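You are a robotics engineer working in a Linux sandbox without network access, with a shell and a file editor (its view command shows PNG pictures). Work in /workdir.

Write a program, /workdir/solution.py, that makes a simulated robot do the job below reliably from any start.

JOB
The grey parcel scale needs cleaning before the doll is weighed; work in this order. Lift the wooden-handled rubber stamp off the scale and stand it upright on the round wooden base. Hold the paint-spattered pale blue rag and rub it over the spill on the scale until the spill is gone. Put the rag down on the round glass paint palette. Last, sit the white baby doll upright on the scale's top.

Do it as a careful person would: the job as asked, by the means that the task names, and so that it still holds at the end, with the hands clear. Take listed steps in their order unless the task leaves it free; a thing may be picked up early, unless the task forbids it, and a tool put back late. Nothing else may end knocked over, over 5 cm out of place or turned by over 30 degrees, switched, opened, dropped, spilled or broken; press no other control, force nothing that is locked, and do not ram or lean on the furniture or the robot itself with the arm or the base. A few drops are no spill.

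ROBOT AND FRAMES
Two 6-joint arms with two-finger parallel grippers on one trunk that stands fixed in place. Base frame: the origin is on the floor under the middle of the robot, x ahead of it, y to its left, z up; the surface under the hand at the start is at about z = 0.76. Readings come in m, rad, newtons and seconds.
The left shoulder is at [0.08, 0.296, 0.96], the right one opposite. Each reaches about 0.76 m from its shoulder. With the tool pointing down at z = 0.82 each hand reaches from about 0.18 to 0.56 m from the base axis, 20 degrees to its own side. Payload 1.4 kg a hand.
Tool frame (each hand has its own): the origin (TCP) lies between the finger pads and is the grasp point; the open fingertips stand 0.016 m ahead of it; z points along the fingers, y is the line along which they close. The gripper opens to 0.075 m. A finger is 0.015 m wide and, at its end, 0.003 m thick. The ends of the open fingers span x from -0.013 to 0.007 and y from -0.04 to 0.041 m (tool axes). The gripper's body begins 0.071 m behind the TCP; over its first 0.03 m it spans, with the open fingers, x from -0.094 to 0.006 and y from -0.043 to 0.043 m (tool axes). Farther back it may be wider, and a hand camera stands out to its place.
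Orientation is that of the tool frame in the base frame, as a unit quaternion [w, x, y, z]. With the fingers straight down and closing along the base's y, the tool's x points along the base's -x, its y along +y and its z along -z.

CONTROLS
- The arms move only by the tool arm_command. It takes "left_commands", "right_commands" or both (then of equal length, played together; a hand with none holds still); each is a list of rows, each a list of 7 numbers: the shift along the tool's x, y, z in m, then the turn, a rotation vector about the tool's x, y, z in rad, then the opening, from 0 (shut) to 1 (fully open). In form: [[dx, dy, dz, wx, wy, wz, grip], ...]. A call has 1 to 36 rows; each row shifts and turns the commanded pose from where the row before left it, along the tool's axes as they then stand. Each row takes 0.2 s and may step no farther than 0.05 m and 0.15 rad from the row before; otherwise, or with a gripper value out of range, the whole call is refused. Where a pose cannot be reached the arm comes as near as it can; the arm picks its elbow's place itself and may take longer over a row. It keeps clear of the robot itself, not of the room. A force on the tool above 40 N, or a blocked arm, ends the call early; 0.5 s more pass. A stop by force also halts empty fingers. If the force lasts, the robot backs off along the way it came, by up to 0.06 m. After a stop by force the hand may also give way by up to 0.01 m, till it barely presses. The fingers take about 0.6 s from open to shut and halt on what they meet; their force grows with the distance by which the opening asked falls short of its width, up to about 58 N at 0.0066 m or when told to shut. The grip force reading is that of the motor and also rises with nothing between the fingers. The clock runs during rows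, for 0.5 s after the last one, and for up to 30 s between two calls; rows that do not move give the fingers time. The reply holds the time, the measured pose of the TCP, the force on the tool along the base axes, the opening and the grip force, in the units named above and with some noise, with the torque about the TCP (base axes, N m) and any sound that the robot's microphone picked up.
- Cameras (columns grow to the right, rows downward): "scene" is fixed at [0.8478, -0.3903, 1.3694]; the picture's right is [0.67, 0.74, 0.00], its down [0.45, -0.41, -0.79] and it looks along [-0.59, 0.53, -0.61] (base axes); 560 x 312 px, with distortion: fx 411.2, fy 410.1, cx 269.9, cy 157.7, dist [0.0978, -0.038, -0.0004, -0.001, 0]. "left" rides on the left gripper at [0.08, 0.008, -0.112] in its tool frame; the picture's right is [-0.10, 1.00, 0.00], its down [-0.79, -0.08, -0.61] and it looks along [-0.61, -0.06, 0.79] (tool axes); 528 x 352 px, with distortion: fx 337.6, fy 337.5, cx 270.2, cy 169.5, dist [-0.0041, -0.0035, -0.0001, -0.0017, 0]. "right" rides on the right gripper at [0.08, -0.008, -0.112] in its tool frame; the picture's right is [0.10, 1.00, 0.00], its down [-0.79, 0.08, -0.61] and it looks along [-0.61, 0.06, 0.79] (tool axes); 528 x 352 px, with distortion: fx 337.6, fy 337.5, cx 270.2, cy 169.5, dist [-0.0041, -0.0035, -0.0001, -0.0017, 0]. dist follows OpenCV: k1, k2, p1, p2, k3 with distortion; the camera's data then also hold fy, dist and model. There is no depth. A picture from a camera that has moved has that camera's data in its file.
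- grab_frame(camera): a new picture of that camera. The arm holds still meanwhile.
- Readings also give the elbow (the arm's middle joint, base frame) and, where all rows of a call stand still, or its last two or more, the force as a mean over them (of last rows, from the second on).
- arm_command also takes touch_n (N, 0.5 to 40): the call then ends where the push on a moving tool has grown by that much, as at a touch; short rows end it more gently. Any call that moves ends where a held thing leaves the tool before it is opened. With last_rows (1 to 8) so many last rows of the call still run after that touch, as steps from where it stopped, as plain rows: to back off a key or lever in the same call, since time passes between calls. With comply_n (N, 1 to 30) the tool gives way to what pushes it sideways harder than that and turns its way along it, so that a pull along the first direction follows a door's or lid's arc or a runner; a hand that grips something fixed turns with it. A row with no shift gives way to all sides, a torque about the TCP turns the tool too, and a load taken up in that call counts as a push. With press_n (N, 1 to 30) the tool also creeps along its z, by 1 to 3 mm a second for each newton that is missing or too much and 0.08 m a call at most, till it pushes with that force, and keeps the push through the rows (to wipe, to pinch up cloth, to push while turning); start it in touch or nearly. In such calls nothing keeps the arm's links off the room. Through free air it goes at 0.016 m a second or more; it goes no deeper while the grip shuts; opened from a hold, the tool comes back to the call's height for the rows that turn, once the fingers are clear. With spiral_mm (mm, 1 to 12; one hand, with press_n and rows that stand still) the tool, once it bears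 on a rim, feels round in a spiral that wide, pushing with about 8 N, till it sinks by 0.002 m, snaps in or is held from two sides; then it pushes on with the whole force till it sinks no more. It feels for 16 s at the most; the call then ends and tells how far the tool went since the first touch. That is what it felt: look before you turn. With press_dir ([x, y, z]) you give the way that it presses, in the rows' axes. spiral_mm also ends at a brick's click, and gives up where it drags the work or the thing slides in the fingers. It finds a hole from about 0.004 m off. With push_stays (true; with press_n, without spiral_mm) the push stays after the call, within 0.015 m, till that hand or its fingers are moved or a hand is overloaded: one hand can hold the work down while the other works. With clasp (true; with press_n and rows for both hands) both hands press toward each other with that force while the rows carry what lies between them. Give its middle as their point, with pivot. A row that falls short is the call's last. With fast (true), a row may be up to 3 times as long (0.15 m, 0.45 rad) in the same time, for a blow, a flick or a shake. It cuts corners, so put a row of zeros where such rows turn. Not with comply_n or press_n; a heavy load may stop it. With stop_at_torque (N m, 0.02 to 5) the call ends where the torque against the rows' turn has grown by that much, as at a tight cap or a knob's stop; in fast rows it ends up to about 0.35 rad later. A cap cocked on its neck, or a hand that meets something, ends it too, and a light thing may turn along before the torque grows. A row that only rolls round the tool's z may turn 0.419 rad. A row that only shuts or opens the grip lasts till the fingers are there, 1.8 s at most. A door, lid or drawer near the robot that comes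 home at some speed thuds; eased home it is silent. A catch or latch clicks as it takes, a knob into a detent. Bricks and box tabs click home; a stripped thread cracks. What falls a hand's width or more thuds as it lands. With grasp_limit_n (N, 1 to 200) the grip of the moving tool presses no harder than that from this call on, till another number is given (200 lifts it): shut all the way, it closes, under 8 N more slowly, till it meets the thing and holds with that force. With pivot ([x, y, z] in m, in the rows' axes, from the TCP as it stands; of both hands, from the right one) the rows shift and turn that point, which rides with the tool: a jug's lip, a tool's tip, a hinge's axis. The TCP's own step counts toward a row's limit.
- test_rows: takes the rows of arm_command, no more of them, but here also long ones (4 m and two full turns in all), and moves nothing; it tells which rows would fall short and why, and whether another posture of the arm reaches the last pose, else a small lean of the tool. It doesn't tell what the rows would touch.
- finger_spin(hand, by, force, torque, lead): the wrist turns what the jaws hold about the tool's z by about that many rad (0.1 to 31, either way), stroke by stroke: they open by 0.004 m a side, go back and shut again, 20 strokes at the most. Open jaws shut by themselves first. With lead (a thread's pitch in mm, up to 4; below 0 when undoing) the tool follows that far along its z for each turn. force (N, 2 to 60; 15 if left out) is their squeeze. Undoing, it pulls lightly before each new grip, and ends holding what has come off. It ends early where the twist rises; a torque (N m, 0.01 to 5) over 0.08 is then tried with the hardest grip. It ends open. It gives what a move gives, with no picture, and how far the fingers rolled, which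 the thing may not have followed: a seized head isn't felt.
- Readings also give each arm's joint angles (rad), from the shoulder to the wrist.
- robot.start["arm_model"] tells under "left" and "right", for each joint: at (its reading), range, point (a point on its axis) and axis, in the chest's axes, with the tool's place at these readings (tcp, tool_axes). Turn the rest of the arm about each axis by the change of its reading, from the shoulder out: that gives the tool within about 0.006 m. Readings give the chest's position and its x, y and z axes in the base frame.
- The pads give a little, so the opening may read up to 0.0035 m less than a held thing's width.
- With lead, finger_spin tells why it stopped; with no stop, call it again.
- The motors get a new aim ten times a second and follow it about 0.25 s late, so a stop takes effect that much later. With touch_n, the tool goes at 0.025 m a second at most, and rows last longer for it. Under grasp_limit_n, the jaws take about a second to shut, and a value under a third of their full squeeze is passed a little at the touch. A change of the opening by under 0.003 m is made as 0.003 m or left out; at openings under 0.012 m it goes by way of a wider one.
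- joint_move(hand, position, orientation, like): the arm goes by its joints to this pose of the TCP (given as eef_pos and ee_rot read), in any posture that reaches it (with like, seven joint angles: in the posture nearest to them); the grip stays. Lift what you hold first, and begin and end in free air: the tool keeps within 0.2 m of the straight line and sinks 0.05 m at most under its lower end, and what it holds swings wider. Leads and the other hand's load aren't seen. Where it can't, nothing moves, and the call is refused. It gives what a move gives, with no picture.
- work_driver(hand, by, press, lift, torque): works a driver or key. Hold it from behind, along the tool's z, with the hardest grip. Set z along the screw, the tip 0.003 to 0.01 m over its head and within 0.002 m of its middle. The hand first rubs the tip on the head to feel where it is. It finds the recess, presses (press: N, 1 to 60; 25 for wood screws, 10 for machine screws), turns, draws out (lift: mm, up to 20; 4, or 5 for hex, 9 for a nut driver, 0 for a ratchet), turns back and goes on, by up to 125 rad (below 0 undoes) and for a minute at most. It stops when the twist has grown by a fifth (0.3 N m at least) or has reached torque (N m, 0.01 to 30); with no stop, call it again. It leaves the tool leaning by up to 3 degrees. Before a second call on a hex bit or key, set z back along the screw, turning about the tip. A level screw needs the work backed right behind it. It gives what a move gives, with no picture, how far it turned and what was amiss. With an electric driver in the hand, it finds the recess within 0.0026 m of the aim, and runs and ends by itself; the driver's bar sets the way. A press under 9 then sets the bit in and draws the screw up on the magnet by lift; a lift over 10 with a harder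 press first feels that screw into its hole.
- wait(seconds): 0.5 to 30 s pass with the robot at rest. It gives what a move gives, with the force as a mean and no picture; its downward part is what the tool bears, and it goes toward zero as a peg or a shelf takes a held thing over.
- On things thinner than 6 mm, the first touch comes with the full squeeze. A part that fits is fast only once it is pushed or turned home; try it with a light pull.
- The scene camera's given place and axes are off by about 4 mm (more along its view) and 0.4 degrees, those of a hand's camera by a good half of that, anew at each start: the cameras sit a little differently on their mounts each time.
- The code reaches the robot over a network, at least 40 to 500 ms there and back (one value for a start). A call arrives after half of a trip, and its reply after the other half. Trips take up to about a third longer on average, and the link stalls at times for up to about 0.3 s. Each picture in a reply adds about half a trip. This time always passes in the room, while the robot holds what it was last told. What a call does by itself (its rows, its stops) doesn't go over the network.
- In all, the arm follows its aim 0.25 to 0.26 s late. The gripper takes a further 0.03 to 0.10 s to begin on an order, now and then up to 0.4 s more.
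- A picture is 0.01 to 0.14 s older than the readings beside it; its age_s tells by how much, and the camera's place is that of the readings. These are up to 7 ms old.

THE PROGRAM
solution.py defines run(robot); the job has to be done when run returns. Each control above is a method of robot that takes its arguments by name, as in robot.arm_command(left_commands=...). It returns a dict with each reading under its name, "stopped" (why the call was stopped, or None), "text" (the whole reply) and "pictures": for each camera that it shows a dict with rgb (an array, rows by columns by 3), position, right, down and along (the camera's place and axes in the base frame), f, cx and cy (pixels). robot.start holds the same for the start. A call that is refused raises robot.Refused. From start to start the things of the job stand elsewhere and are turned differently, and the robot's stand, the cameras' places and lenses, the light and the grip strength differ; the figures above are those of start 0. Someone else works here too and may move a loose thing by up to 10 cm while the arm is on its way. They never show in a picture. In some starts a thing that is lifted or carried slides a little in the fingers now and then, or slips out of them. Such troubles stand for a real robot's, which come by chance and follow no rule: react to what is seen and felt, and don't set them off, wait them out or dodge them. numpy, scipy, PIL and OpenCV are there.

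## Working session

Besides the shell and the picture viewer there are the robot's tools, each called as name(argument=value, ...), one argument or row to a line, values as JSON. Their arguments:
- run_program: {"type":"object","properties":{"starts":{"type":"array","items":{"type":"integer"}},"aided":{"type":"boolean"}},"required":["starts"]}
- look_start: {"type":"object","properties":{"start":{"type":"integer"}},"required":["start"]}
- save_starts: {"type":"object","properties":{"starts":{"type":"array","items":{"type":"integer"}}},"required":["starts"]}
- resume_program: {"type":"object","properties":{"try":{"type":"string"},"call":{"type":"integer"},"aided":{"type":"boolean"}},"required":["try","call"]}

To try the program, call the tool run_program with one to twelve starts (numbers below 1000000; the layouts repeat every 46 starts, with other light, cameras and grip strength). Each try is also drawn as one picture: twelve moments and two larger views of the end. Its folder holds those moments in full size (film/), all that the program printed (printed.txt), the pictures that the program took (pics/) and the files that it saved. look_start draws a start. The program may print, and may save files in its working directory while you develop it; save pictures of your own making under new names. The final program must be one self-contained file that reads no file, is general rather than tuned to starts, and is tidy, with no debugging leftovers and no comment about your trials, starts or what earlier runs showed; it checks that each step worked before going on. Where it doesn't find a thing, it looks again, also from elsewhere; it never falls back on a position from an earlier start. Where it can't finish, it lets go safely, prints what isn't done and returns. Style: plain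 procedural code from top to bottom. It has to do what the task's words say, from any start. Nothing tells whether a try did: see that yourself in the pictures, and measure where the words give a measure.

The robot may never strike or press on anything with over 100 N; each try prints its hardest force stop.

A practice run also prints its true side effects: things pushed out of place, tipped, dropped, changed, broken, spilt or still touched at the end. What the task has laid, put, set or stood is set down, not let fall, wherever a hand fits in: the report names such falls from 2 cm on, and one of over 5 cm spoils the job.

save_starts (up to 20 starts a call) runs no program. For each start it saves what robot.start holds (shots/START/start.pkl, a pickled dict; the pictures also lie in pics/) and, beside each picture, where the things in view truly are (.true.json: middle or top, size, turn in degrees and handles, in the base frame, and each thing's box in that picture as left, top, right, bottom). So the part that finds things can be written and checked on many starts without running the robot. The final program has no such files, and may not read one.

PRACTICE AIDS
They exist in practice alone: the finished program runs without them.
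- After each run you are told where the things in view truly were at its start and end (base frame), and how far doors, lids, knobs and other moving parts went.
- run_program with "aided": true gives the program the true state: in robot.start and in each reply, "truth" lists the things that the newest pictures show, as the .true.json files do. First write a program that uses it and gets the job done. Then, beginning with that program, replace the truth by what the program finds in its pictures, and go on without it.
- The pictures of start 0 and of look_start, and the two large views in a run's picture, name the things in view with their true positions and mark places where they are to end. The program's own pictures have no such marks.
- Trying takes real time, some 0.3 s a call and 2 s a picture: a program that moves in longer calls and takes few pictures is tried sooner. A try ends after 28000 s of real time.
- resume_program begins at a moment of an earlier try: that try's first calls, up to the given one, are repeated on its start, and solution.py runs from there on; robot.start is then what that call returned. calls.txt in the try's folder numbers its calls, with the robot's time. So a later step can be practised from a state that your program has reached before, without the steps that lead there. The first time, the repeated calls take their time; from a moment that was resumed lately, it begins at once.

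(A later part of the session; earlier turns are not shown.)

```bash
cd /workdir/dev; cat c_vision.py
```

```text
# ---------------------------------------------------------------- pictures

def project(view, points):
    local = (points - view["eye"]) @ view["axes"]
    return local[..., :2] / np.maximum(local[..., 2:], 0.02) * view["focal"] + view["centre"]


def sample(image, pixels):
    """Image values at these pixels; zero outside the picture."""
    rows = pixels.reshape(-1, pixels.shape[-2], 2).astype(np.float32)
    values = [cv2.remap(image, rows[first:first + 30000], None, cv2.INTER_LINEAR)
              for first in range(0, len(rows), 30000)]
    return np.concatenate(values).reshape(pixels.shape[:-1] + image.shape[2:])


def grid(middle, half, step):
    """Points of a level square round `middle`; x grows with the first index, y with the second."""
    offsets = np.arange(-round(half / step), round(half / step) + 1) * step
    return np.asarray(middle)[:3] + np.stack(np.meshgrid(offsets, offsets, [0.0], indexing="ij"), -1)[:, :, 0]


def tilted(view, tilt):
    """The view with its camera tipped about the TCP, by angles about the picture's level axes."""
    right = at_height(view["axes"][:, 0], 0.0)
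    spin = turn((tilt[0] * right + tilt[1] * np.cross(UP, right)) / np.linalg.norm(right))
    return {**view, "axes": spin @ view["axes"], "eye": view["tcp"] + spin @ (view["eye"] - view["tcp"]),
            "tipped": spin @ view["tipped"]}


def hide(view, points):
    """Mark what lies behind the hull of these points as not in sight."""
    hull = cv2.convexHull(np.clip(project(view, points), -3000, 3000).astype(np.int32))
    cv2.fillConvexPoly(view["clear"], hull, 0.0)
    cv2.polylines(view["clear"], [hull], True, 0.0, 16)


def hide_gripper(view, hand):
    point, axes = pose(hand)
    gap = now[hand + "_opening"] / 2
    finger = np.array([(0.007, 0, 0.014), (0.007, 0.003, 0.014), (0.007, 0.007, -0.012), (0.007, 0.025, -0.05),
                       (0.007, 0.025, -0.07), (-0.012, 0, 0.012), (-0.08, 0, -0.07), (0.007, 0, -0.07)])
    for side in (-1, 1):
        hide(view, point + (finger + (0, gap, 0)) * (1, side, 1) @ axes.T)
    body = np.array([(x, y, -0.068) for x in (-0.094, 0.007) for y in (-0.08, 0.08)])
    hide(view, point + body @ axes.T)
    if hand in held:
        hide(view, point + load_points(held[hand]))


def look(camera):
    """Take a picture.  Its colours become (light, warmth, green) in logs, the table's being zero."""
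    picture = robot.grab_frame(camera=camera)["pictures"][camera]
    focal, centre = np.array([picture["f"], picture.get("fy", picture["f"])]), np.array([picture["cx"], picture["cy"]])
    lens = np.array([[focal[0], 0, centre[0]], [0, focal[1], centre[1]], [0, 0, 1]]), np.array(picture.get("dist", [0.0] * 5))
    rgb = cv2.undistort(picture["rgb"].astype(np.float32), *lens)
    inside = cv2.undistort(np.ones(rgb.shape[:2], np.float32), *lens) > 0.99
    left, _, right = np.linalg.svd(np.array([picture["right"], picture["down"], picture["along"]]).T)
    view = {"axes": left @ right, "eye": np.array(picture["position"]), "focal": focal, "centre": centre,
            "clear": inside.astype(np.float32), "tcp": np.array(picture["position"]), "tipped": np.eye(3),
            "hand": None}
    if camera in HANDS:
        (read_point, read_axes), (point, axes) = read_pose(camera), pose(camera)
        spin = axes @ read_axes.T
        view.update(axes=spin @ view["axes"], eye=point + spin @ (view["eye"] - read_point), tcp=point, hand=camera)
        hide_gripper(view, camera)
    logs = np.log(cv2.GaussianBlur(rgb, (0, 0), 0.8) + 3.0)
    colour = logs @ np.array([[1 / 3, 1, -0.5], [1 / 3, 0, 1], [1 / 3, -1, -0.5]], np.float32)
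    tints.setdefault(camera, []).append(table_colour(colour[view["clear"] > 0]))
    view["colour"] = colour - np.float32([tints[camera][-1][0], *np.median(tints[camera], axis=0)[1:]])
    return view


def table_colour(colours):
    """The commonest colour among the lighter ones."""
    colours = colours[::7]
    middle = np.median(colours[colours[:, 0] > np.median(colours[:, 0])], axis=0)
    for _ in range(5):
        weights = np.exp(-0.5 * (((colours - middle) / (0.25, 0.06, 0.06)) ** 2).sum(1)) + 1e-12
        middle = np.average(colours, axis=0, weights=weights)
    return middle


def slopes(colour, blur):
    smooth = cv2.GaussianBlur(colour, (0, 0), blur)
    return cv2.Sobel(smooth, -1, 1, 0) * (blur / 8), cv2.Sobel(smooth, -1, 0, 1) * (blur / 8)


def edges(colour, clear, blur):
    """Edge field: its length is near 1 on a clear edge, its angle twice that of the edge's normal."""
    across, down = slopes(colour, blur)
    around = np.ones((2 * round(1.2 * blur) + 1,) * 2)
    steepest = cv2.dilate((across ** 2 + down ** 2).sum(2), around)
    weight = (cv2.erode(clear, around) > 0.9) / (steepest + FAINT_EDGE ** 2)
    field = np.dstack([(across ** 2 - down ** 2).sum(2), 2 * (across * down).sum(2)]) * weight[..., None]
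    return (field - 0.7 * cv2.GaussianBlur(field, (0, 0), 4 * blur)).astype(np.float32)


def doubled(directions):
    """Unit vectors at twice the angle of these."""
    a, b = directions[..., 0], directions[..., 1]
    return np.stack([a * a - b * b, 2 * a * b], -1) / (a * a + b * b + 1e-12)[..., None]


def likeness(name, colour):
    """How well colours suit a thing, from 0 to 1."""
    light, warmth, green = np.moveaxis(colour, -1, 0)
    if name == "doll":
        return ramp(abs(warmth + 0.07), 0.13, 0.06) * ramp(abs(green), 0.08, 0.04) * ramp(light, -2.0, -1.4)
    if name == "base":
        return ramp(warmth, 0.08, 0.18) * ramp(abs(green - 0.06), 0.2, 0.12) * ramp(light, -1.4, -0.9)
    wood = ramp(warmth, 0.2, 0.4) * ramp(abs(green - 0.07), 0.35, 0.2) * ramp(light, -3.2, -2.6)
    if name == "stamp":
        return wood
    if name == "scale":
        return np.maximum(wood, ramp(warmth, -0.01, -0.05) * ramp(light, -1.1, -0.7))
    return np.maximum(ramp(warmth, -0.03, -0.09) * ramp(light, -1.1, -0.7), ramp(abs(green), 0.15, 0.3))


# ---------------------------------------------------------------- finding things in a picture

def rounded_outline(half_x, half_y, corner, step, middle=(0.0, 0.0)):
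    """Points round a level rectangle with round corners, and their outward normals."""
    points, normals = [], []
    for quarter, (depth, width) in enumerate([(half_x, half_y), (half_y, half_x)] * 2):
        spin, inner = turn([0, 0, quarter * np.pi / 2]), np.array([depth - corner, width - corner, 0])
        sides, bends = round(2 * inner[1] / step), round(corner * np.pi / 2 / step)
        for k in range(sides):
            points.append(spin @ (depth, inner[1] * ((2 * k + 1) / sides - 1), 0))
            normals.append(spin[:, 0])
        for k in range(bends):
            normal = heading((k + 0.5) / bends * np.pi / 2)
            points.append(spin @ (inner + corner * normal))
            normals.append(spin @ normal)
    return np.stack([np.array(points) + (*middle, 0), np.array(normals)])


OUTLINES = {
    "scale": np.hstack([rounded_outline(*SCALE_HALF, 0.018, 0.008),
                        rounded_outline(0.012, 0.030, 0.0, 0.006, DISPLAY),
                        rounded_outline(0.009, 0.009, 0.009, 0.005, BUTTON)]),
    "base": rounded_outline(*[RADII["base"]] * 3, 0.006),
    "palette": rounded_outline(*[RADII["palette"]] * 3, 0.008),
    "rag": rounded_outline(*[RADII["rag"]] * 2, 0.0, 0.008),
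}


def ball_outline(name, middles, eye, neck):
    """Points round the visible rim of knobs or heads, their outward normals, and which are free of the neck."""
    rays = middles - eye
    distance = np.linalg.norm(rays, axis=-1, keepdims=True)
    first = np.cross(rays, UP) + (1e-6, 0, 0)
    first /= np.linalg.norm(first, axis=-1, keepdims=True)
    angles = np.linspace(0, 2 * np.pi, 40, endpoint=False)[:, None]
    normals = np.cos(angles) * first[..., None, :] + np.sin(angles) * np.cross(rays / distance, first)[..., None, :]
    radius = BALLS[name] / np.sqrt(np.maximum(1 - (BALLS[name] / distance) ** 2, 0.1))
    return middles[..., None, :] + normals * radius[..., None], normals, normals @ neck < NECKS[name]


def outline(name, place, eye):
    if name in BALLS:
        return ball_outline(name, place[:3], eye, heading(place[3]) if is_toppled(name, place) else -UP)
    points, normals = OUTLINES[name] @ turn([0, 0, place[3]]).T
    if name == "base" and eye is not None:      # on the near side, the outline is that of its foot
        points = points - np.outer(1 + normals @ at_height(eye - place[:3], 0) / flat(eye - place[:3]), 0.006 * UP)
    return points + place[:3], normals, np.ones(len(points), bool)


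def peaks(scores, count, apart):
    """Indices of the highest scores that are some cells apart."""
    scores, found = scores.copy(), []
    for _ in range(count):
        row, column = np.unravel_index(scores.argmax(), scores.shape)
        found.append((row, column))
        cv2.circle(scores, (int(column), int(row)), apart, -1.0, -1)
    return found


@functools.cache
def template(name, yaw):
    """A flat thing from above, in cells: two layers for its outline and one for its colour."""
    points, normals, _ = outline(name, np.array([0, 0, 0, yaw]), None)
    margin = int(flat(OUTLINES[name][0]).max() / CELL) + 6
    layers = np.zeros((2 * margin + 1, 2 * margin + 1, 3), np.float32)
    cells = np.round(points[:, 1::-1] / CELL).astype(np.int32) + margin
    layers[cells[:, 1], cells[:, 0], :2] = doubled(normals[:, 1::-1]) / len(points)
    inside = cv2.fillConvexPoly(np.zeros(layers.shape[:2]), cv2.convexHull(cells), 1.0)
    around = cv2.dilate(inside, cv2.getStructuringElement(cv2.MORPH_ELLIPSE, (11, 11))) - inside
    layers[..., 2] = 0.6 * inside / inside.sum() - 0.3 * around / around.sum()
    return layers


def flat_guesses(view, name, middle, half):
    """Scores and places (x, y, z, yaw) where a top view looks most like a flat thing."""
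    margin = len(template(name, 0.0)) // 2
    cells = grid(at_height(middle, TOPS[name]), half + margin * CELL, CELL)
    pixels = project(view, cells)
    colour, clear = sample(cv2.blur(view["colour"], (3, 3)), pixels), sample(view["clear"], pixels)
    layers = np.dstack([1.5 * cv2.GaussianBlur(edges(colour, clear, 0.8), (0, 0), 0.9),
                        (likeness(name, colour) - 0.5) * clear]).astype(np.float32)
    yaws = np.arange(0, SYMMETRY.get(name, 0.01), 0.08)
    scores = np.array([cv2.matchTemplate(layers, template(name, yaw), cv2.TM_CCORR) for yaw in yaws])
    if name == "scale":                         # its display more likely faces the robot
        scores += 0.02 * np.cos(yaws)[:, None, None] - 0.02
    best, turns, cells = scores.max(0), scores.argmax(0), cells[margin:-margin, margin:-margin]
    return [(best[at], np.append(cells[at], yaws[turns[at]])) for at in peaks(best, 3, margin // 2)]


def body_heading(view, name, ball):
    """The heading from a toppled knob or head to the rest of the thing."""
    across, down = slopes(view["colour"], 1.5)
    shading = cv2.blur(ramp(np.sqrt((across ** 2 + down ** 2).sum(2)), 0.004, 0.015), (9, 9))
    angles = np.arange(72) * np.pi / 36
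    rays = np.array([ball + np.outer(np.linspace(1.2, 3.2, 12) * BALLS[name], heading(angle)) for angle in angles])
    scores = sample(likeness(name, view["colour"]) * shading * view["clear"], project(view, rays)).mean(1)
    return angles[gaussian_filter1d(scores, 3, mode="wrap").argmax()]


def ball_guesses(view, name, middle, half):
    """Scores and places where the picture looks most like a knob or a head."""
    level = grid(at_height(middle, 0.0), half, BALLS[name] / 7)
    level += floor(level)[..., None] * UP
    suits = likeness(name, view["colour"]) * view["clear"]
    heights = [STANDS[name], BALLS[name] + 0.004] if name in handled else [STANDS[name]]
    guesses = []
    for height, lift in itertools.product(heights, (-0.008, 0.0, 0.008) if view["hand"] else (0.0,)):
        cells, upright = level + (height + lift) * UP, height == STANDS[name]
        middles = project(view, cells)
        likely = sample(cv2.blur(suits, (15, 15)), middles) > 0.25
        if not likely.any():
            continue
        points, _, free = ball_outline(name, cells[likely], view["eye"], -UP * upright)
        pixels = project(view, points)
        outward = pixels - middles[likely][:, None]
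        field = edges(view["colour"], view["clear"], max(1.0, np.percentile(flat(outward), 75) / 14))
        evidence = (sample(field, pixels) * doubled(outward)).sum(-1)
        scores = np.zeros(likely.shape)
        scores[likely] = (evidence * free).sum(-1) / free.sum(-1) * sample(suits, pixels - 0.3 * outward).mean(-1)
        guesses += [(scores[at], np.append(cells[at], 0.0 if upright else body_heading(view, name, cells[at])))
                    for at in peaks(scores, 3, 7)]
    return guesses


def rim(view, name, place):
    """A thing's outline in the picture: pixels, their normals, and which of them count."""
    points, normals, free = outline(name, place, view["eye"])
    along = np.cross(normals, points - view["eye"] if name in BALLS else UP)
    pixels = project(view, points)
    tangents = project(view, points + 1e-3 * along) - pixels
    return pixels, tangents[:, ::-1] * (1, -1) / (flat(tangents)[:, None] + 1e-12), free


def leeway(view, name, place):
    """How many pixels a first guess of the outline may be off."""
    return 0.25 * BALLS.get(name, 0.028) * view["focal"][0] / np.linalg.norm(place[:3] - view["eye"])


def fit_outline(view, name, place, tilt=(0.0, 0.0), loose=0.002):
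    """Pull a thing's outline onto the picture's edges, while the camera may tip by about `loose`.

    Returns the thing's place and the camera's tilt."""
    state = np.array([*place, *tilt])
    usual = np.array([place[2], place[3], 0, 0])
    spread = np.array([0.005 + 0.2 * loose if view["hand"] else 0.001, 1.0, loose, loose])
    smooth = cv2.GaussianBlur(view["colour"], (0, 0), 0.8)
    span, steps = leeway(view, name, place), np.linspace(-1, 1, 41)
    for reach in (span, 0.6 * span, 0.35 * span, 0.25 * span):
        pixels, normals, free = rim(tilted(view, state[4:]), name, state[:4])
        lines = pixels[:, None] + max(reach, 2.0) * steps[:, None] * normals[:, None]
        change = sample(smooth, lines + normals[:, None]) - sample(smooth, lines - normals[:, None])
        pull = np.linalg.norm(change, axis=-1) * (1 - 0.5 * steps ** 2)
        targets = lines[np.arange(len(lines)), pull.argmax(1)]
        weights = ramp(pull.max(1), 0.0, 0.06) * free * (sample(view["clear"], lines).min(1) > 0.9)
        weights *= np.sqrt(TRUST[name] / len(weights))

        def misses(state):
            pixels = rim(tilted(view, state[4:]), name, state[:4])[0]
            off = ((pixels - targets) * normals).sum(1) / (0.4 + 0.08 * span)
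            return np.append(weights * off / (1 + off ** 2) ** 0.25, (state[2:] - usual) / spread)

        state = least_squares(misses, state, x_scale=0.01, max_nfev=8).x
    return state[:4], state[4:]


def rating(view, name, place):
    """From 0 to 1: how well the outline lies on edges and encloses the thing's colours."""
    pixels, normals, free = rim(view, name, place)
    seen = free & (sample(view["clear"], pixels) > 0.9)
    if seen.sum() < 0.25 * free.sum():
        return 0.0
    blur = max(1.0, leeway(view, name, place) / 5)
    sharp = (sample(edges(view["colour"], view["clear"], blur), pixels) * doubled(normals)).sum(-1)
    lines = pixels + np.multiply.outer((-0.7 * blur, 0, 0.7 * blur), normals)
    across, down = (sample(slope, lines) for slope in slopes(view["colour"], blur))
    square = ((across * normals[:, :1] + down * normals[:, 1:]) ** 2).sum(-1)
    askew = ((across * normals[:, 1:] - down * normals[:, :1]) ** 2).sum(-1)
    aligned = (square / (square + 4 * askew + 0.36 * FAINT_EDGE ** 2)).max(0)
    middle = project(view, place[:3])
    within = middle + np.multiply.outer((0.3, 0.6, 0.85), pixels - middle)
    clear = sample(view["clear"], within)
    filling = (likeness(name, sample(view["colour"], within)) * clear).sum() / (clear.sum() + 1)
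    return (0.83 * (aligned - 0.4) + 0.8 * sharp)[seen].sum() / (seen.sum() + 0.05 * free.sum()) * ramp(filling, 0, 0.7)


def overlaps(name, place):
    """Whether a flat thing at this place would lie on one that is surer to be told."""
    order = list(RADII)
    return name in RADII and any(flat(place - things[other]) < 0.75 * (RADII[name] + RADII[other])
                                 for other in order[:order.index(name)] if other in things)


def bare_glass(cells, colour):
    """Which cells of a top view show the palette itself."""
    if "palette" not in things:
        return np.zeros(cells.shape[:-1], bool)
    return (flat(cells - things["palette"][:3]) < RADII["palette"] + 0.012) & (colour[..., 1] < -0.05)


def locate_heap(view, middle, half):
    """The place of the crumpled rag, a patch full of folds with a few red spatters; or None."""
    cells = grid(at_height(middle, TABLE + 0.025), half + 0.05, CELL)
    pixels = project(view, cells)
    colour = sample(cv2.blur(view["colour"], (3, 3)), pixels)
    clear = cv2.erode(sample(view["clear"], pixels), np.ones((5, 5))) > 0.9
    across, down = slopes(colour, 0.8)
    folds = ramp(np.sqrt((across ** 2 + down ** 2).sum(2)), 0.004, 0.012) * clear
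    glass = cv2.morphologyEx(bare_glass(cells, colour).astype(np.uint8), cv2.MORPH_CLOSE, np.ones((7, 7)))
    red = cv2.blur(((colour[..., 2] < -0.15) & clear).astype(np.float32), (35, 35))
    scores = cv2.GaussianBlur(folds * (1 - 0.6 * glass), (0, 0), 7) * ramp(red, 0, 0.004) * ramp(red, 0.3, 0.2)
    best = peaks(scores - 0.3 * (flat(cells - middle[:3]) / half) ** 2, 1, 1)[0]
    return np.append(at_height(cells[best], TOPS["rag"]), 0.0) if scores[best] > 0.78 else None


def locate(view, name, middle, half=0.13, expected=True):
    """A thing's place as a picture shows it round `middle`, where it may be `expected`; or None.

    A camera that isn't calibrated yet may be tipped by several degrees; the view is put right."""
    heap = locate_heap(view, middle, half) if name == "rag" and name in handled else None
    if heap is not None:
        return heap
    unsure = view["hand"] is not None and view["hand"] not in bias
    leaning = held.get(view["hand"]) in BALLS
    loose = 0.08 if unsure else 0.06 if leaning else 0.01 if view["hand"] and name == "scale" else 0.002
    guess = ball_guesses if name in BALLS else flat_guesses
    guesses = [(score, place, (pitch, 0.0)) for pitch in (np.radians([-6, -3, 0, 3, 6]) if unsure else [0.0])
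               for score, place in guess(tilted(view, (pitch, 0.0)), name, middle, half) if not overlaps(name, place)]
    if expected and name in BALLS:
        guesses += [(score, place, (0.0, 0.0)) for score, place in guess(view, name, middle, 0.012)[::3]]
    guesses.sort(key=lambda g: -g[0] - 0.15 * expected * ramp(flat(g[1][:2] - middle[:2]), 0.04, 0.02))
    best, result = GOOD[name], None
    for score, place, tilt in guesses[:5]:
        place, tilt = fit_outline(view, name, place, tilt, loose)
        merit = (rating(tilted(view, tilt), name, place) + 0.5 * score
                 + 0.2 * expected * ramp(flat(place[:2] - middle[:2]), 0.04, 0.02))
        if merit > best:
            best, result = merit, (place, tilt)
    if result is None:
        return None
    view.update(tilted(view, result[1]))
    return result[0]


def spot(view, name, middle=None, half=0.13, beyond=0.0):
    """Look for a thing round `middle` or else round its last place; note where it is, if `beyond` that place."""
    place = locate(view, name, things[name] if middle is None else middle, half, middle is None)
    if place is not None and (not beyond or flat(place - things[name]) > beyond):
        things[name] = place
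    return place is not None


def stains(view):
    """Points of the scale's top, in its own axes, that this picture shows stained."""
    cells = grid(PAN, 0.078, 0.0015)
    pixels = project(view, on_scale(cells))
    colour = sample(cv2.GaussianBlur(view["colour"], (0, 0), 1.0), pixels)
    seen = (sample(view["clear"], pixels) > 0.9) & (abs(cells[..., 1]) < 0.074)
    if not seen.any():
        return cells[seen]
    clean = np.percentile(colour[seen], 35, axis=0)
    over = colour - clean
    return cells[seen & (over[..., 1] > 0.07 + 0.3 * ramp(over[..., 0], 0.1, 0.4))]
```

```bash
cd /workdir/dev; cat d_job.py; cat z_log.py
```

```text
# ---------------------------------------------------------------- looking for things

def look_at(hand, point, aside=0.0, back=0.0):
    """A picture from above, with the point before the fingers or `aside` of them."""
    distance = flat(point[:3] - pivot[hand])
    angle = bearing(hand, point) + aside / max(distance, 0.25)
    reach = max(0.15, np.interp(distance, (0.22, 0.40, 0.65), (0.15, 0.32, 0.43)) - back)
    axes = attitude(angle, np.interp(distance, (0.40, 0.65), (0.0, 0.33)))
    while reach < 0.25 and not feasible(hand, [(polar(hand, reach, angle, 0.975), axes)]):
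        reach += 0.025
    if hand not in held:
        grip[hand] = 1.0
    travel(hand, polar(hand, reach, angle, 0.975), axes)
    return look(hand)


def confirm(name, hand):
    """Look at a thing's last place, and follow it if it has moved.  Returns the picture that shows it."""
    for _ in range(3):
        last = things[name]
        view = look_at(hand, last)
        if not spot(view, name):
            return None
        if flat(things[name] - last) < 0.04:
            return view
    return None


def find(name, hand):
    """Get a close picture of a thing: at its last place, or else after a search over the table."""
    view = confirm(name, hand) if name in things else None
    side = np.sign(pivot[hand][1])
    places = [polar(hand, distance, side * angle, TABLE) for distance, angles in
              ((0.22, (0.4, -0.1, -0.55)), (0.34, (0.5, 0.0, -0.5, -0.95)), (0.52, (0.25, -0.2, -0.6, -1.0)))
              for angle in angles]
    start = things.get(name, polar(hand, 0.4, -0.4 * side, TABLE))[:3]
    for place in sorted(places, key=lambda place: flat(place - start)):
        if view:
            break
        if spot(look_at(hand, place), name, place, 0.27):
            view = confirm(name, hand)
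    if not view:
        things.pop(name, None)
    return view


def calibrate(hand):
    """Learn from the scale's outline how far the hand is turned and shifted against its readings."""
    known = things.get("scale")
    view = find("scale", hand)
    if not view:
        return False
    (point, axes), place, swing = pose(hand), things["scale"], 0.0
    if known is None or flat(place - known) > 0.04:
        known = place
    elif np.cos(known[3] - place[3]) > np.cos(0.18):
        swing = known[3] - place[3]
    things["scale"] = np.array([known[0], known[1], TOPS["scale"], place[3] + swing])
    spin = turn([0, 0, swing])
    bias[hand] = axes.T @ spin @ view["tipped"] @ axes, things["scale"][:3] - point - spin @ (place[:3] - point)
    return True


def has_moved(name):
    """Whether the scene camera sees a thing away from where it was."""
    last, limit = (overview[name], 0.02) if name in overview else (things[name], 0.035)
    place = locate(look("scene"), name, last)
    if place is None:
        return False
    overview[name] = place
    if flat(place - last) < limit:
        return False
    things[name] = place
    return True


# ---------------------------------------------------------------- standing the stamp and the doll somewhere

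def seat(target):
    """The point of a target that a thing is to stand on."""
    return at_height(on_scale(PAN) if target == "scale" else things[target], TOPS[target])


def plan_carry(hand, name, target):
    """A lean and tool axes that suit both the grasp and the target, so that the thing stays upright."""
    ball, goal = things[name][:3], seat(target) + STANDS[name] * UP
    for margin, lean in itertools.product(MARGINS, LEANS):
        if choose_axes(hand, name, [goal, goal + 0.035 * UP], [lean], 0.06, [margin]) is not None:
            axes = choose_axes(hand, name, [ball, ball + 0.04 * UP], [lean], 0.09, [margin])
            if axes is not None:
                return lean, axes
    return None, None


def grasp(hand, name, axes):
    """Steer the open fingers round the knob or head by the hand's camera, and shut them."""
    grip[hand] = 1.0
    for back, tolerance in ((0.095, 0.02), (0.05, 0.006), (-0.002, 0.0035)):
        short = axes @ (PAD_X, 0.0, back)
        for _ in range(3):
            aim = things[name][:3] - short
            if pose(hand)[0][2] > TRAVEL_HEIGHT - 0.012 and flat(aim - pose(hand)[0]) > 0.06:
                arrived = travel(hand, aim, axes)
            else:
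                arrived = move(hand, aim, axes, step=0.015, within=0.8 * tolerance)
            seen = arrived and spot(look(hand), name, half=0.13 if back > 0 else 0.015)
            off = np.linalg.norm(things[name][:3] - short - pose(hand)[0])
            if not arrived or off > 0.035 or (0 < back < 0.06 and not seen):
                return False
            if off < tolerance:
                break
    handled.add(name)
    set_grip(hand, 0.0, grasp_limit_n=30)
    if fills_grip(hand, name):
        held[hand] = name
    return hand in held


def let_go(hand):
    """Open the fingers and draw them back along their length."""
    held.pop(hand, None)
    set_grip(hand, 1.0)
    point, axes = pose(hand)
    if point[2] < 0.9:
        move(hand, point - 0.07 * axes[:, 2] + 0.005 * UP, step=0.02)


def set_down(hand):
    """Lower the held stamp or doll till it stands, and let go."""
    name, point = held[hand], pose(hand)[0]
    standing = floor(point) + STANDS[name]
    if point[2] > standing + 0.035 and not move(hand, at_height(point, standing + 0.025), step=0.015):
        return
    feel_down(hand, TABLE + STANDS[name] - 0.02)
    if hand in held:
        things[name] = np.append(pose(hand)[0], 0.0)
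        nudge(hand, 0.007 * UP)
        let_go(hand)


def carry_to(hand, point, axes, within=None):
    """Take the held thing to a pose, low over the table and round or over what is in its way."""
    name, (start, start_axes) = held[hand], pose(hand)
    outward = heading(bearing(hand, (start + point) / 2))
    routes = [path_through(hand, [(point, axes)], 0.02)]
    for shift in (0.05 * outward, -0.05 * outward, 0.1 * outward, -0.1 * outward, 0.12 * UP):
        routes.append(path_through(hand, [(start + shift, start_axes), (point + shift, axes), (point, axes)], 0.02))
    risks = [sum(max(0.012 - room(hand, name, [p]), 0.0) for p in route) for route in routes]
    if not play(hand, rows_through(hand, routes[np.argmin(risks)])):
        return False
    return within is None or move(hand, point, axes, within=within)


def look_past_load(hand, target, lean, height):
    """Find a target anew with the stamp or the doll in the hand, which hides the picture's middle."""
    name, goal = held[hand], seat(target)
    distance, angle = flat(goal - pivot[hand]), bearing(hand, goal)
    side = 1 if bearing(hand, pose(hand)[0]) > angle else -1
    for z, way, (back, aside) in itertools.product((height, 0.99), (side, -side), OUTLOOKS[name]):
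        turned = angle + way * aside / distance
        stop = polar(hand, distance - back, turned, z), attitude(turned, lean)
        if room(hand, name, [stop]) > 0.01 and feasible(hand, [stop]):
            if not carry_to(hand, *stop):
                return False
            if spot(look(hand), target, beyond=0.03):
                return True
    return False


def carry_over(hand, target, lean, offset):
    """Bring the held thing over its target.  `offset` is by how much the arm, so leaning, has to aim past."""
    name, point = held[hand], pose(hand)[0]
    height = TOPS["scale"] + 0.022 + STANDS[name]
    lifted = np.array([max(point[0], SLAB_FRONT + LOADS[name][-1][0] + 0.02), point[1], height])
    if not move(hand, lifted, step=0.012, within=0.005):
        return False
    for _ in range(3):
        if not look_past_load(hand, target, lean, height):
            return False
        swing = bearing(hand, seat(target)) - bearing(hand, point)
        goal = at_height(seat(target) + turn([0, 0, swing]) @ offset, height)
        axes = choose_axes(hand, name, [goal, goal - 0.025 * UP], [lean], 0.04)
        if axes is None:
            axes = choose_axes(hand, name, [goal, goal - 0.025 * UP], [lean + 0.06, lean + 0.12], 0.04)
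        if axes is None or not carry_to(hand, goal, axes, within=0.004):
            return False
        if not has_moved(target):
            return True
    return False


def stands_on(hand, name, target, tolerance):
    """Whether the hand's camera sees the knob or head at its standing height over the target's middle."""
    view = find(target, hand)
    return bool(view) and spot(view, name, seat(target), 0.06) and flat(things[name][:3] - seat(target)) < tolerance


def stand_on(hand, name, target, tolerance):
    """Stand the stamp or the doll upright on its target."""
    for _ in range(6):
        if not (find(target, hand) and find(name, hand)):
            return False
        seen = things[name][:3]
        lean, axes = plan_carry(hand, name, target)
        if axes is None:
            return False
        if not grasp(hand, name, axes):
            let_go(hand)
            continue
        origin = pose(hand)
        offset = (origin[0] - seen) * (flat(origin[0] - seen) < 0.03)
        if not carry_over(hand, target, lean, offset) and hand in held:
            carry_to(hand, at_height(origin[0], pose(hand)[0][2]), origin[1], within=0.005)
        if hand in held:
            set_down(hand)
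        if hand not in held and stands_on(hand, name, target, tolerance):
            return True
        if hand in held:
            return False
    return False


# ---------------------------------------------------------------- the rag

def take_rag(hand):
    """Pinch the rag at its middle and lift it."""
    for _ in range(5):
        if not find("rag", hand):
            return False
        rag, lies_flat = things["rag"], "rag" not in handled
        surface = floor(rag[:3])
        axes = choose_axes(hand, "rag", [at_height(rag, surface + 0.015), at_height(rag, 0.92)])
        if axes is None:
            return False
        grip[hand] = 0.8
        travel(hand, at_height(rag, surface + 0.1), axes)
        if lies_flat and not (spot(look(hand), "rag") and flat(things["rag"] - rag) < 0.03):
            continue
        above = at_height(things["rag"], surface + (0.04 if lies_flat else 0.055))
        if not move(hand, above, axes, within=0.005) or (lies_flat and has_moved("rag")):
            continue
        feel_down(hand, surface - 0.01, force=14 if lies_flat else 10)
        set_grip(hand, 0.0, grasp_limit_n=200)
        handled.add("rag")
        if fills_grip(hand, "rag"):
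            held[hand] = "rag"
        if move(hand, at_height(pose(hand)[0], TRAVEL_HEIGHT), within=0.012) and hand in held:
            return True
        let_go(hand)
    return False


def look_past_rag(hand, target, beyond=0.0):
    """Find a target anew with the rag in the hand, which hides the picture's middle."""
    for aside, back in ((0.16, 0.05), (-0.16, 0.05), (0.24, 0.1), (0.05, 0.2)):
        view = look_at(hand, things[target], aside, back)
        if hand not in held:
            return False
        if spot(view, target, beyond=beyond):
            return True
    return False


def inspect_scale(hand):
    """The stained points of the scale's top, or None.  Two pictures, as glare hides a part in each."""
    view = find("scale", hand)
    if not view:
        return None
    points = [stains(view)]
    view = look_at(hand, on_scale(PAN), back=0.1)
    if spot(view, "scale"):
        points.append(stains(view))
    park(hand)
    return np.vstack(points)


def strokes(points, along, margin):
    """Turning points of a zigzag over these points of the scale's top; `along` is 0 or 1, for x or y."""
    points = np.clip(points, PAN - RUB_HALF, PAN + RUB_HALF)
    across = points[:, 1 - along]
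    low, high = np.clip([across.min() - margin, across.max() + margin], *(PAN[1 - along] + (-RUB_HALF, RUB_HALF)))
    corners = []
    for count, line in enumerate(np.linspace(low, high, int((high - low) / 0.012) + 2)):
        near = points[abs(across - line) <= abs(across - line).min() + 0.012, along]
        half = max(np.ptp(near) / 2 + 0.012, 0.04) * (-1) ** count
        for end in (near.min() + near.max()) / 2 + np.array([half, -half]):
            corners.append((line, end, 0.0) if along else (end, line, 0.0))
    return np.clip(corners, PAN - RUB_HALF, PAN + RUB_HALF)


def rub(hand, zigzag):
    """Rub the held rag over the scale's top, from one of these points to the next.  Returns whether it did."""
    if not look_past_rag(hand, "scale"):
        return False
    corners = on_scale(zigzag)
    for name in BALLS.keys() & things.keys():
        away = (corners - things[name][:3]) * (1, 1, 0)
        corners += away * np.maximum((BALLS[name] + 0.072) / flat(away) - 1, 0.0)[:, None]
    middle = corners.mean(0)
    axes = choose_axes(hand, "rag", [middle + 0.15 * UP, *(corners + 0.015 * UP)])
    if axes is None or not travel(hand, middle + 0.045 * UP, axes, within=0.005) or has_moved("scale"):
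        return False
    if not feel_down(hand, TOPS["scale"], force=4):
        return False
    height = pose(hand)[0][2]
    poses = path_through(hand, [(at_height(point, height), axes) for point in [*corners, middle]], 0.015)
    return play(hand, rows_through(hand, poses), press_n=3, press_dir=[float(v) for v in -read_pose(hand)[1][2]])


def wipe_scale(hand, other):
    """Rub the spill with the rag in one hand, till the other hand's camera sees none of it."""
    rubs = 0
    for _ in range(12):
        if hand not in held and not take_rag(hand):
            return False
        if not park(hand):
            continue
        points = inspect_scale(other)
        if points is None:
            return False
        if rubs and len(points) < (8 if rubs < 5 else 80):
            return True
        points = points if len(points) else grid(PAN, 0.04, 0.04).reshape(-1, 3)
        rubs += rub(hand, strokes(points, 1 - rubs % 2, 0.02 if rubs else 0.006))
    return False


def lies_on_palette(hand):
    """Whether the hand's camera sees the rag on the palette's middle."""
    view = look_at(hand, things["palette"])
    spot(view, "palette", beyond=0.03)
    return spot(view, "rag") and flat(things["rag"] - things["palette"]) < 0.045


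def lay_rag(hand):
    """Lower the rag onto the palette and let go of it."""
    for _ in range(5):
        if hand not in held and not take_rag(hand):
            return False
        if not look_past_rag(hand, "palette", 0.025):
            continue
        palette = things["palette"][:3]
        axes = choose_axes(hand, "rag", [palette + 0.03 * UP, palette + 0.15 * UP])
        if axes is None:
            return False
        if not travel(hand, palette + 0.14 * UP, axes, within=0.005) or has_moved("palette"):
            continue
        if move(hand, palette + 0.035 * UP, axes, step=0.015, within=0.005):
            things["rag"] = np.append(palette, 0.0)
            let_go(hand)
            if lies_on_palette(hand):
                return True
    return False


# ---------------------------------------------------------------- the job

def prepare():
    """Take a first look over the table and calibrate both hands."""
    for hand in HANDS:
        park(hand)
    view = look("scene")
    for name in ("scale", "base", "palette", "rag", "doll"):
        spot(view, name, np.array([0.42, 0.05, TABLE]), 0.42)
    overview.update(things)
    if not (calibrate("left") and find("palette", "left") and park("left") and calibrate("right")):
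        return False
    things["stamp"] = np.append(on_scale(PAN) + STANDS["stamp"] * UP, 0.0)
    return bool(find("doll", "right"))


def clear_hands():
    """Put down whatever is still held, and take both hands away."""
    for hand in HANDS:
        if held.get(hand) == "rag":
            point = pose(hand)[0]
            move(hand, at_height(point, floor(point) + 0.04), step=0.02)
            let_go(hand)
        elif hand in held:
            set_down(hand)
        park(hand)


def run(the_robot):
    global robot
    robot = the_robot
    for record in (now, held, bias, tints, things, overview, handled):
        record.clear()
    now.update(robot.start)
    for hand in HANDS:
        grip[hand] = 1.0
        pivot[hand] = at_height(robot.start["arm_model"][hand]["point"][0], now["chest position"][2])

    steps = [("find the things", prepare),
             ("stand the stamp on the wooden base", lambda: stand_on("right", "stamp", "base", 0.025) and park("right")),
             ("wipe the spill off the scale", lambda: wipe_scale("left", "right")),
             ("put the rag on the palette", lambda: lay_rag("left") and park("left")),
             ("sit the doll on the scale", lambda: stand_on("right", "doll", "scale", 0.035))]
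    try:
        while steps and steps[0][1]():
            print("Done:", steps.pop(0)[0])
    except robot.Refused as refusal:
        print("The robot refused a call:", refusal)
    clear_hands()
    for task, _ in steps:
        print("Not done:", task)


import pickle, time, traceback
SHOTS=[]; LAST={}; DEPTH=[0]
def log(*a): open('log.txt','a').write(f"{now.get('clock',0):6.1f} "+' '*DEPTH[0]+' '.join(map(str,a))+'\n')
TN=dict(scale='parcel scale',base='display base',palette='glass lid palette',rag='paint rag',stamp='rubber stamp',doll='doll head')
def _true(name):
    t=LAST.get((TN[name],False))
    return None if t is None else np.array(t['handles'][0] if name in BALLS else t['centre'])
def _track(r):
    for t in r.get('truth') or []:
        k=(t['name'],'top' in t)
        if k in LAST and not k[1] and t['name'] in('rubber stamp','display base','paint rag','glass lid palette','baby doll','parcel scale','moss bag'):
            o,c=np.array(LAST[k]['centre']),np.array(t['centre'])
            if np.linalg.norm(o-c)>0.004 and not any(h in t['name'] for h in held.values()): log('MOVED',t['name'],o,'->',c,t.get('yaw'),t.get('tilt'))
        LAST[k]=t
def _fmt(a):
    if isinstance(a,np.ndarray): return str(a.round(3).tolist()) if a.size<=4 else f'<{a.shape}>'
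    if isinstance(a,dict): return 'view'
    if isinstance(a,(float,np.floating)): return f'{a:.3f}'
    if isinstance(a,(tuple,list)): return '('+','.join(map(_fmt,a))+')' if len(a)<4 else '[..]'
    return str(a)
STACK=[]
def _wrap(fn):
    f=globals()[fn]
    def g(*a,**k):
        log('>',fn,*map(_fmt,a)); DEPTH[0]+=1; STACK.append(fn)
        try: r=f(*a,**k)
        finally: DEPTH[0]-=1; STACK.pop()
        extra=''
        if a and isinstance(a[0],str) and a[0] in HANDS: h=a[0]; extra=f"tcp {_fmt(pose(h)[0])} op {now[h+'_opening']} {now[h+'_finger_force']} Fz {now[h+'_wrist_force'][2]}"
        if fn=='calibrate' and r: extra=f"bias {np.degrees(Rotation.from_matrix(bias[h][0]).as_rotvec()).round(1)} {_fmt(bias[h][1])}"
        if fn in('carry_over','set_down','grasp'): extra+=' '+' '.join(f"{n}:{LAST[n,False]['centre']} tilt {LAST[n,False].get('tilt')}" for n in('rubber stamp','baby doll') if (n,False) in LAST)
        log('<',fn,_fmt(r),extra); return r
    globals()[fn]=g
for _f in WRAP:
    if _f in globals(): _wrap(_f)
_play=play
def play(hand,rows,**o):
    was=held.get(hand); ok=_play(hand,rows,**o)
    if not ok: log('STOP',hand,was,held.get(hand),STOPS[-1:],_fmt(pose(hand)[0]),now[hand+'_opening'])
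    return ok
_look=look
def look(c):
    v=_look(c); v['index']=len(SHOTS)-1; return v
_locate=locate; _rating=rating; RATES=[]
def rating(v,n,p):
    r=_rating(v,n,p); RATES.append((round(float(r),2),p)); return r
def locate(v,name,middle,*a,**k):
    RATES.clear(); t0=time.time(); p=_locate(v,name,middle,*a,**k); T=_true(name); ok=p is not None; last=things.get(name)
    mine=[r for r,q in RATES if ok and q is p]; other=[r for r,q in RATES if not ok or flat(q-p)>0.02]
    log('spot' if ok else 'MISS',name,f"#{v['index']}",v['hand'] or 'scene',_fmt(p) if ok else '','r',mine or [0],'other',max(other,default=None),'shift',None if last is None or not ok else (1e3*(p-last)[:3]).round().astype(int),'err',None if T is None or not ok else (1e3*(p[:3]-T)).round().astype(int),f'{time.time()-t0:.1f}s')
    return p
STOPS=[]
class Spy:
    def __init__(s,r): s.r=r; s.start=r.start; s.Refused=r.Refused
    def __getattr__(s,k): return getattr(s.r,k)
    def arm_command(s,**k):
        r=s.r.arm_command(**k); _track(r)
        if r['stopped']: STOPS.append(r['stopped'])
        snd=[l for l in r['text'].split('\n') if 'sound' in l.lower() or 'heard' in l.lower()]
        if snd: log('SOUND',snd)
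        return r
    def grab_frame(s,camera):
        r=s.r.grab_frame(camera=camera); _track(r)
        SHOTS.append(dict(cam=camera,tag='/'.join(STACK[-2:]),pic=r['pictures'][camera],truth=list(LAST.values()),r={k:v for k,v in now.items() if k not in('pictures','truth','arm_model')},bias=dict(bias),held=dict(held),things=dict(things),handled=set(handled),tints={k:list(v) for k,v in tints.items()}))
        return r
_run=run
def run(r):
    SHOTS.clear(); LAST.clear(); _track(r.start)
    try: _run(Spy(r))
    except Exception: log(traceback.format_exc()); raise
    finally: log('END'); pickle.dump(SHOTS,open('shots.pkl','wb'))
```

```bash
cd /workdir; ls; ls -d */015* 015* 2>/dev/null; cat dev/f_drop2.py; cat dev/t_ly.py; cat dev/off.py; cat dev/ed.py
```

```text
__pycache__
dev
dev_bak1
dev_bak2
pics
runs
shots
solution.py
start0
runs/015_start2300
runs/015_start2302
runs/015_start2303
runs/015_start2305
runs/015_start2307
runs/015_start2310

RNG=[None]
def info(name):
    if name=='doll': b=LAST['baby doll',False]; return np.array(LAST['doll head',False]['centre']),np.array(b['centre']),b.get('tilt')
    b=LAST['rubber stamp',False]; return np.array(b['handles'][0]),np.array(b['centre']),b.get('tilt')
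def drops(hand,name,target):
    rng=RNG[0]
    for k in range(4):
        if not (find(target,hand) and find(name,hand)): return
        lean,axes=plan_carry(hand,name,target)
        if axes is None or not grasp(hand,name,axes): let_go(hand); continue
        p=pose(hand)[0]; height=TOPS['scale']+0.022+STANDS[name]
        move(hand,[max(p[0],0.255),p[1],height],step=0.012,within=0.005)
        goal=at_height(seat(target),height); t=rng.uniform(0.3,0.8)
        if name=='stamp' and k: goal=at_height(on_scale(PAN)+(0.05,-0.2,0),height)
        start=pose(hand); mid=start[0]+t*(goal-start[0]); ax=attitude(bearing(hand,mid),lean)
        rows=rows_through(hand,path_through(hand,[(mid,ax),(mid+0.06*(goal-p)/np.linalg.norm(goal-p),ax)],0.02))
        for r in rows[-3:]: r[6]=1.0
        held.pop(hand); grip[hand]=1.0; play(hand,rows); now.update(robot.wait(seconds=1.5)); p=pose(hand)[0]; let_go(hand)
        things[name]=np.append(at_height(p,things[name][2]),0)
        STACK.append('fallen'+name); look_at(hand,p); STACK.pop()
        ball,body,tilt=info(name); log('DROP',name,k,_fmt(p),'ball',_fmt(ball),'body',_fmt(body),'tilt',tilt,'axis',_fmt((body-ball)/np.linalg.norm(body-ball)))
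        if tilt and tilt>30:
            STACK.append('lying'+name); look_at(hand,ball); look_at(hand,ball,back=0.06); look_at(hand,ball,aside=0.05); look('scene'); STACK.pop(); things.pop(name); return
def job(r):
    global robot
    robot=r; now.update(r.start); RNG[0]=np.random.default_rng(int(abs(r.start['pictures']['scene']['position'][0])*1e4))
    for hand in HANDS:
        grip[hand]=1.0; pivot[hand]=at_height(robot.start["arm_model"][hand]["point"][0], now["chest position"][2])
    prepare(); drops('right','stamp','base'); drops('right','doll','scale'); clear_hands()
_run=job
exec(open('/workdir/dev/off.py').read())
import os
src=open('clean.py').read(); body=src[src.index('def locate('):src.index('def spot(')]
exec(body.replace("        if merit > best:","        MER.append((merit,place))\n        if merit > best:")); MER=[]
ims=[];labs=[]
def info(s,name):
    T={t['name']:t for t in s['truth'] if 'top' not in t}
    if name=='doll': return np.array(T['doll head']['centre']),np.array(T['baby doll']['centre'])
    return np.array(T['rubber stamp']['handles'][0]),np.array(T['rubber stamp']['centre'])
for name in sys.argv[2].split(','):
  for run in sorted(glob.glob('/workdir/runs/'+sys.argv[1]+'*')):
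    S=shots(os.path.basename(run))
    for i,s in enumerate(S):
        if s['tag']=='lying'+name and s['cam']!='scene':
            v=view_of(s); handled.add(name); ball,bd=info(s,name); MER.clear(); t0=time.time(); p=locate(v,name,ball+(0.03,0.03,0),0.13,False)
            a=np.arctan2(*(bd-ball)[1::-1]); im=br(s['pic']['rgb']).copy()
            mine=max([m for m,q in MER if np.linalg.norm(q[:3]-ball)<0.025],default=0); other=max([m for m,q in MER if np.linalg.norm(q[:3]-ball)>=0.025],default=0)
            print(name,run[-4:],i,None if p is None else ((1e3*(p[:3]-ball)).round().tolist(),'dir',round((np.degrees(p[3]-a)+180)%360-180)),'merit %.2f other %.2f'%(mine,other),'%.1fs'%(time.time()-t0))
            if p is not None:
                for x,f in zip(*rim(v,name,p)[::2]): cv2.circle(im,tuple(np.round(x).astype(int).tolist()),2 if f else 1,(255,0,0),-1)
                cv2.line(im,*[tuple(project(v,q).astype(int).tolist()) for q in (p[:3],p[:3]+0.08*heading(p[3]))],(0,255,0),1)
            ims.append(im[:260,80:450]); labs.append(f'{run[-4:]} {i}')
save('/workdir/dev/m2.png',montage(ims,6,0.6,labs))
import pickle,glob,sys,time
from mont import *
exec(open('/workdir/dev/clean.py').read())
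pivot.update(left=np.array([0.06,0.3,0.96]),right=np.array([0.06,-0.3,0.96]))
TN=dict(scale='parcel scale',base='display base',palette='glass lid palette',rag='paint rag',stamp='rubber stamp',doll='doll head')
def shots(run): return pickle.load(open(f'/workdir/runs/{run}/shots.pkl','rb'))
class Fake:
    def grab_frame(s,camera): return {'pictures':{camera:s.pic}}
robot=Fake()
def state(s):
    for d,k in ((now,'r'),(bias,'bias'),(held,'held'),(things,'things')): d.clear(); d.update(s[k])
    for h in bias:
        if np.ndim(bias[h][1])==0: bias[h]=(bias[h][0],bias[h][1]*UP)
    handled.clear(); handled.update(s.get('handled',s.get('crumpled',())))
    tints.clear(); tints.update({k:list(v) for k,v in s['tints'].items()})
def view_of(s):
    state(s); robot.pic=s['pic']; return look(s['cam'])
def true(s,name):
    for t in s['truth']:
        if t['name']==TN[name] and 'top' not in t: return np.array(t['handles'][0] if name in BALLS else t['centre'])
def br(im):
    m=np.percentile(im,97); return np.clip(im*(max(1,200/m)),0,255).astype(np.uint8)
def sub(f,a,b):
    s=open(f).read(); assert s.count(a)==1,(f,a,s.count(a)); open(f,'w').write(s.replace(a,b))
def between(f,a,b,new):
    s=open(f).read(); i=s.index(a); j=s.index(b,i) if b else len(s); open(f,'w').write(s[:i]+new+s[j:])
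A,B,C,D,Z='a_head.py','b_motion.py','c_vision.py','d_job.py','z_log.py'
```

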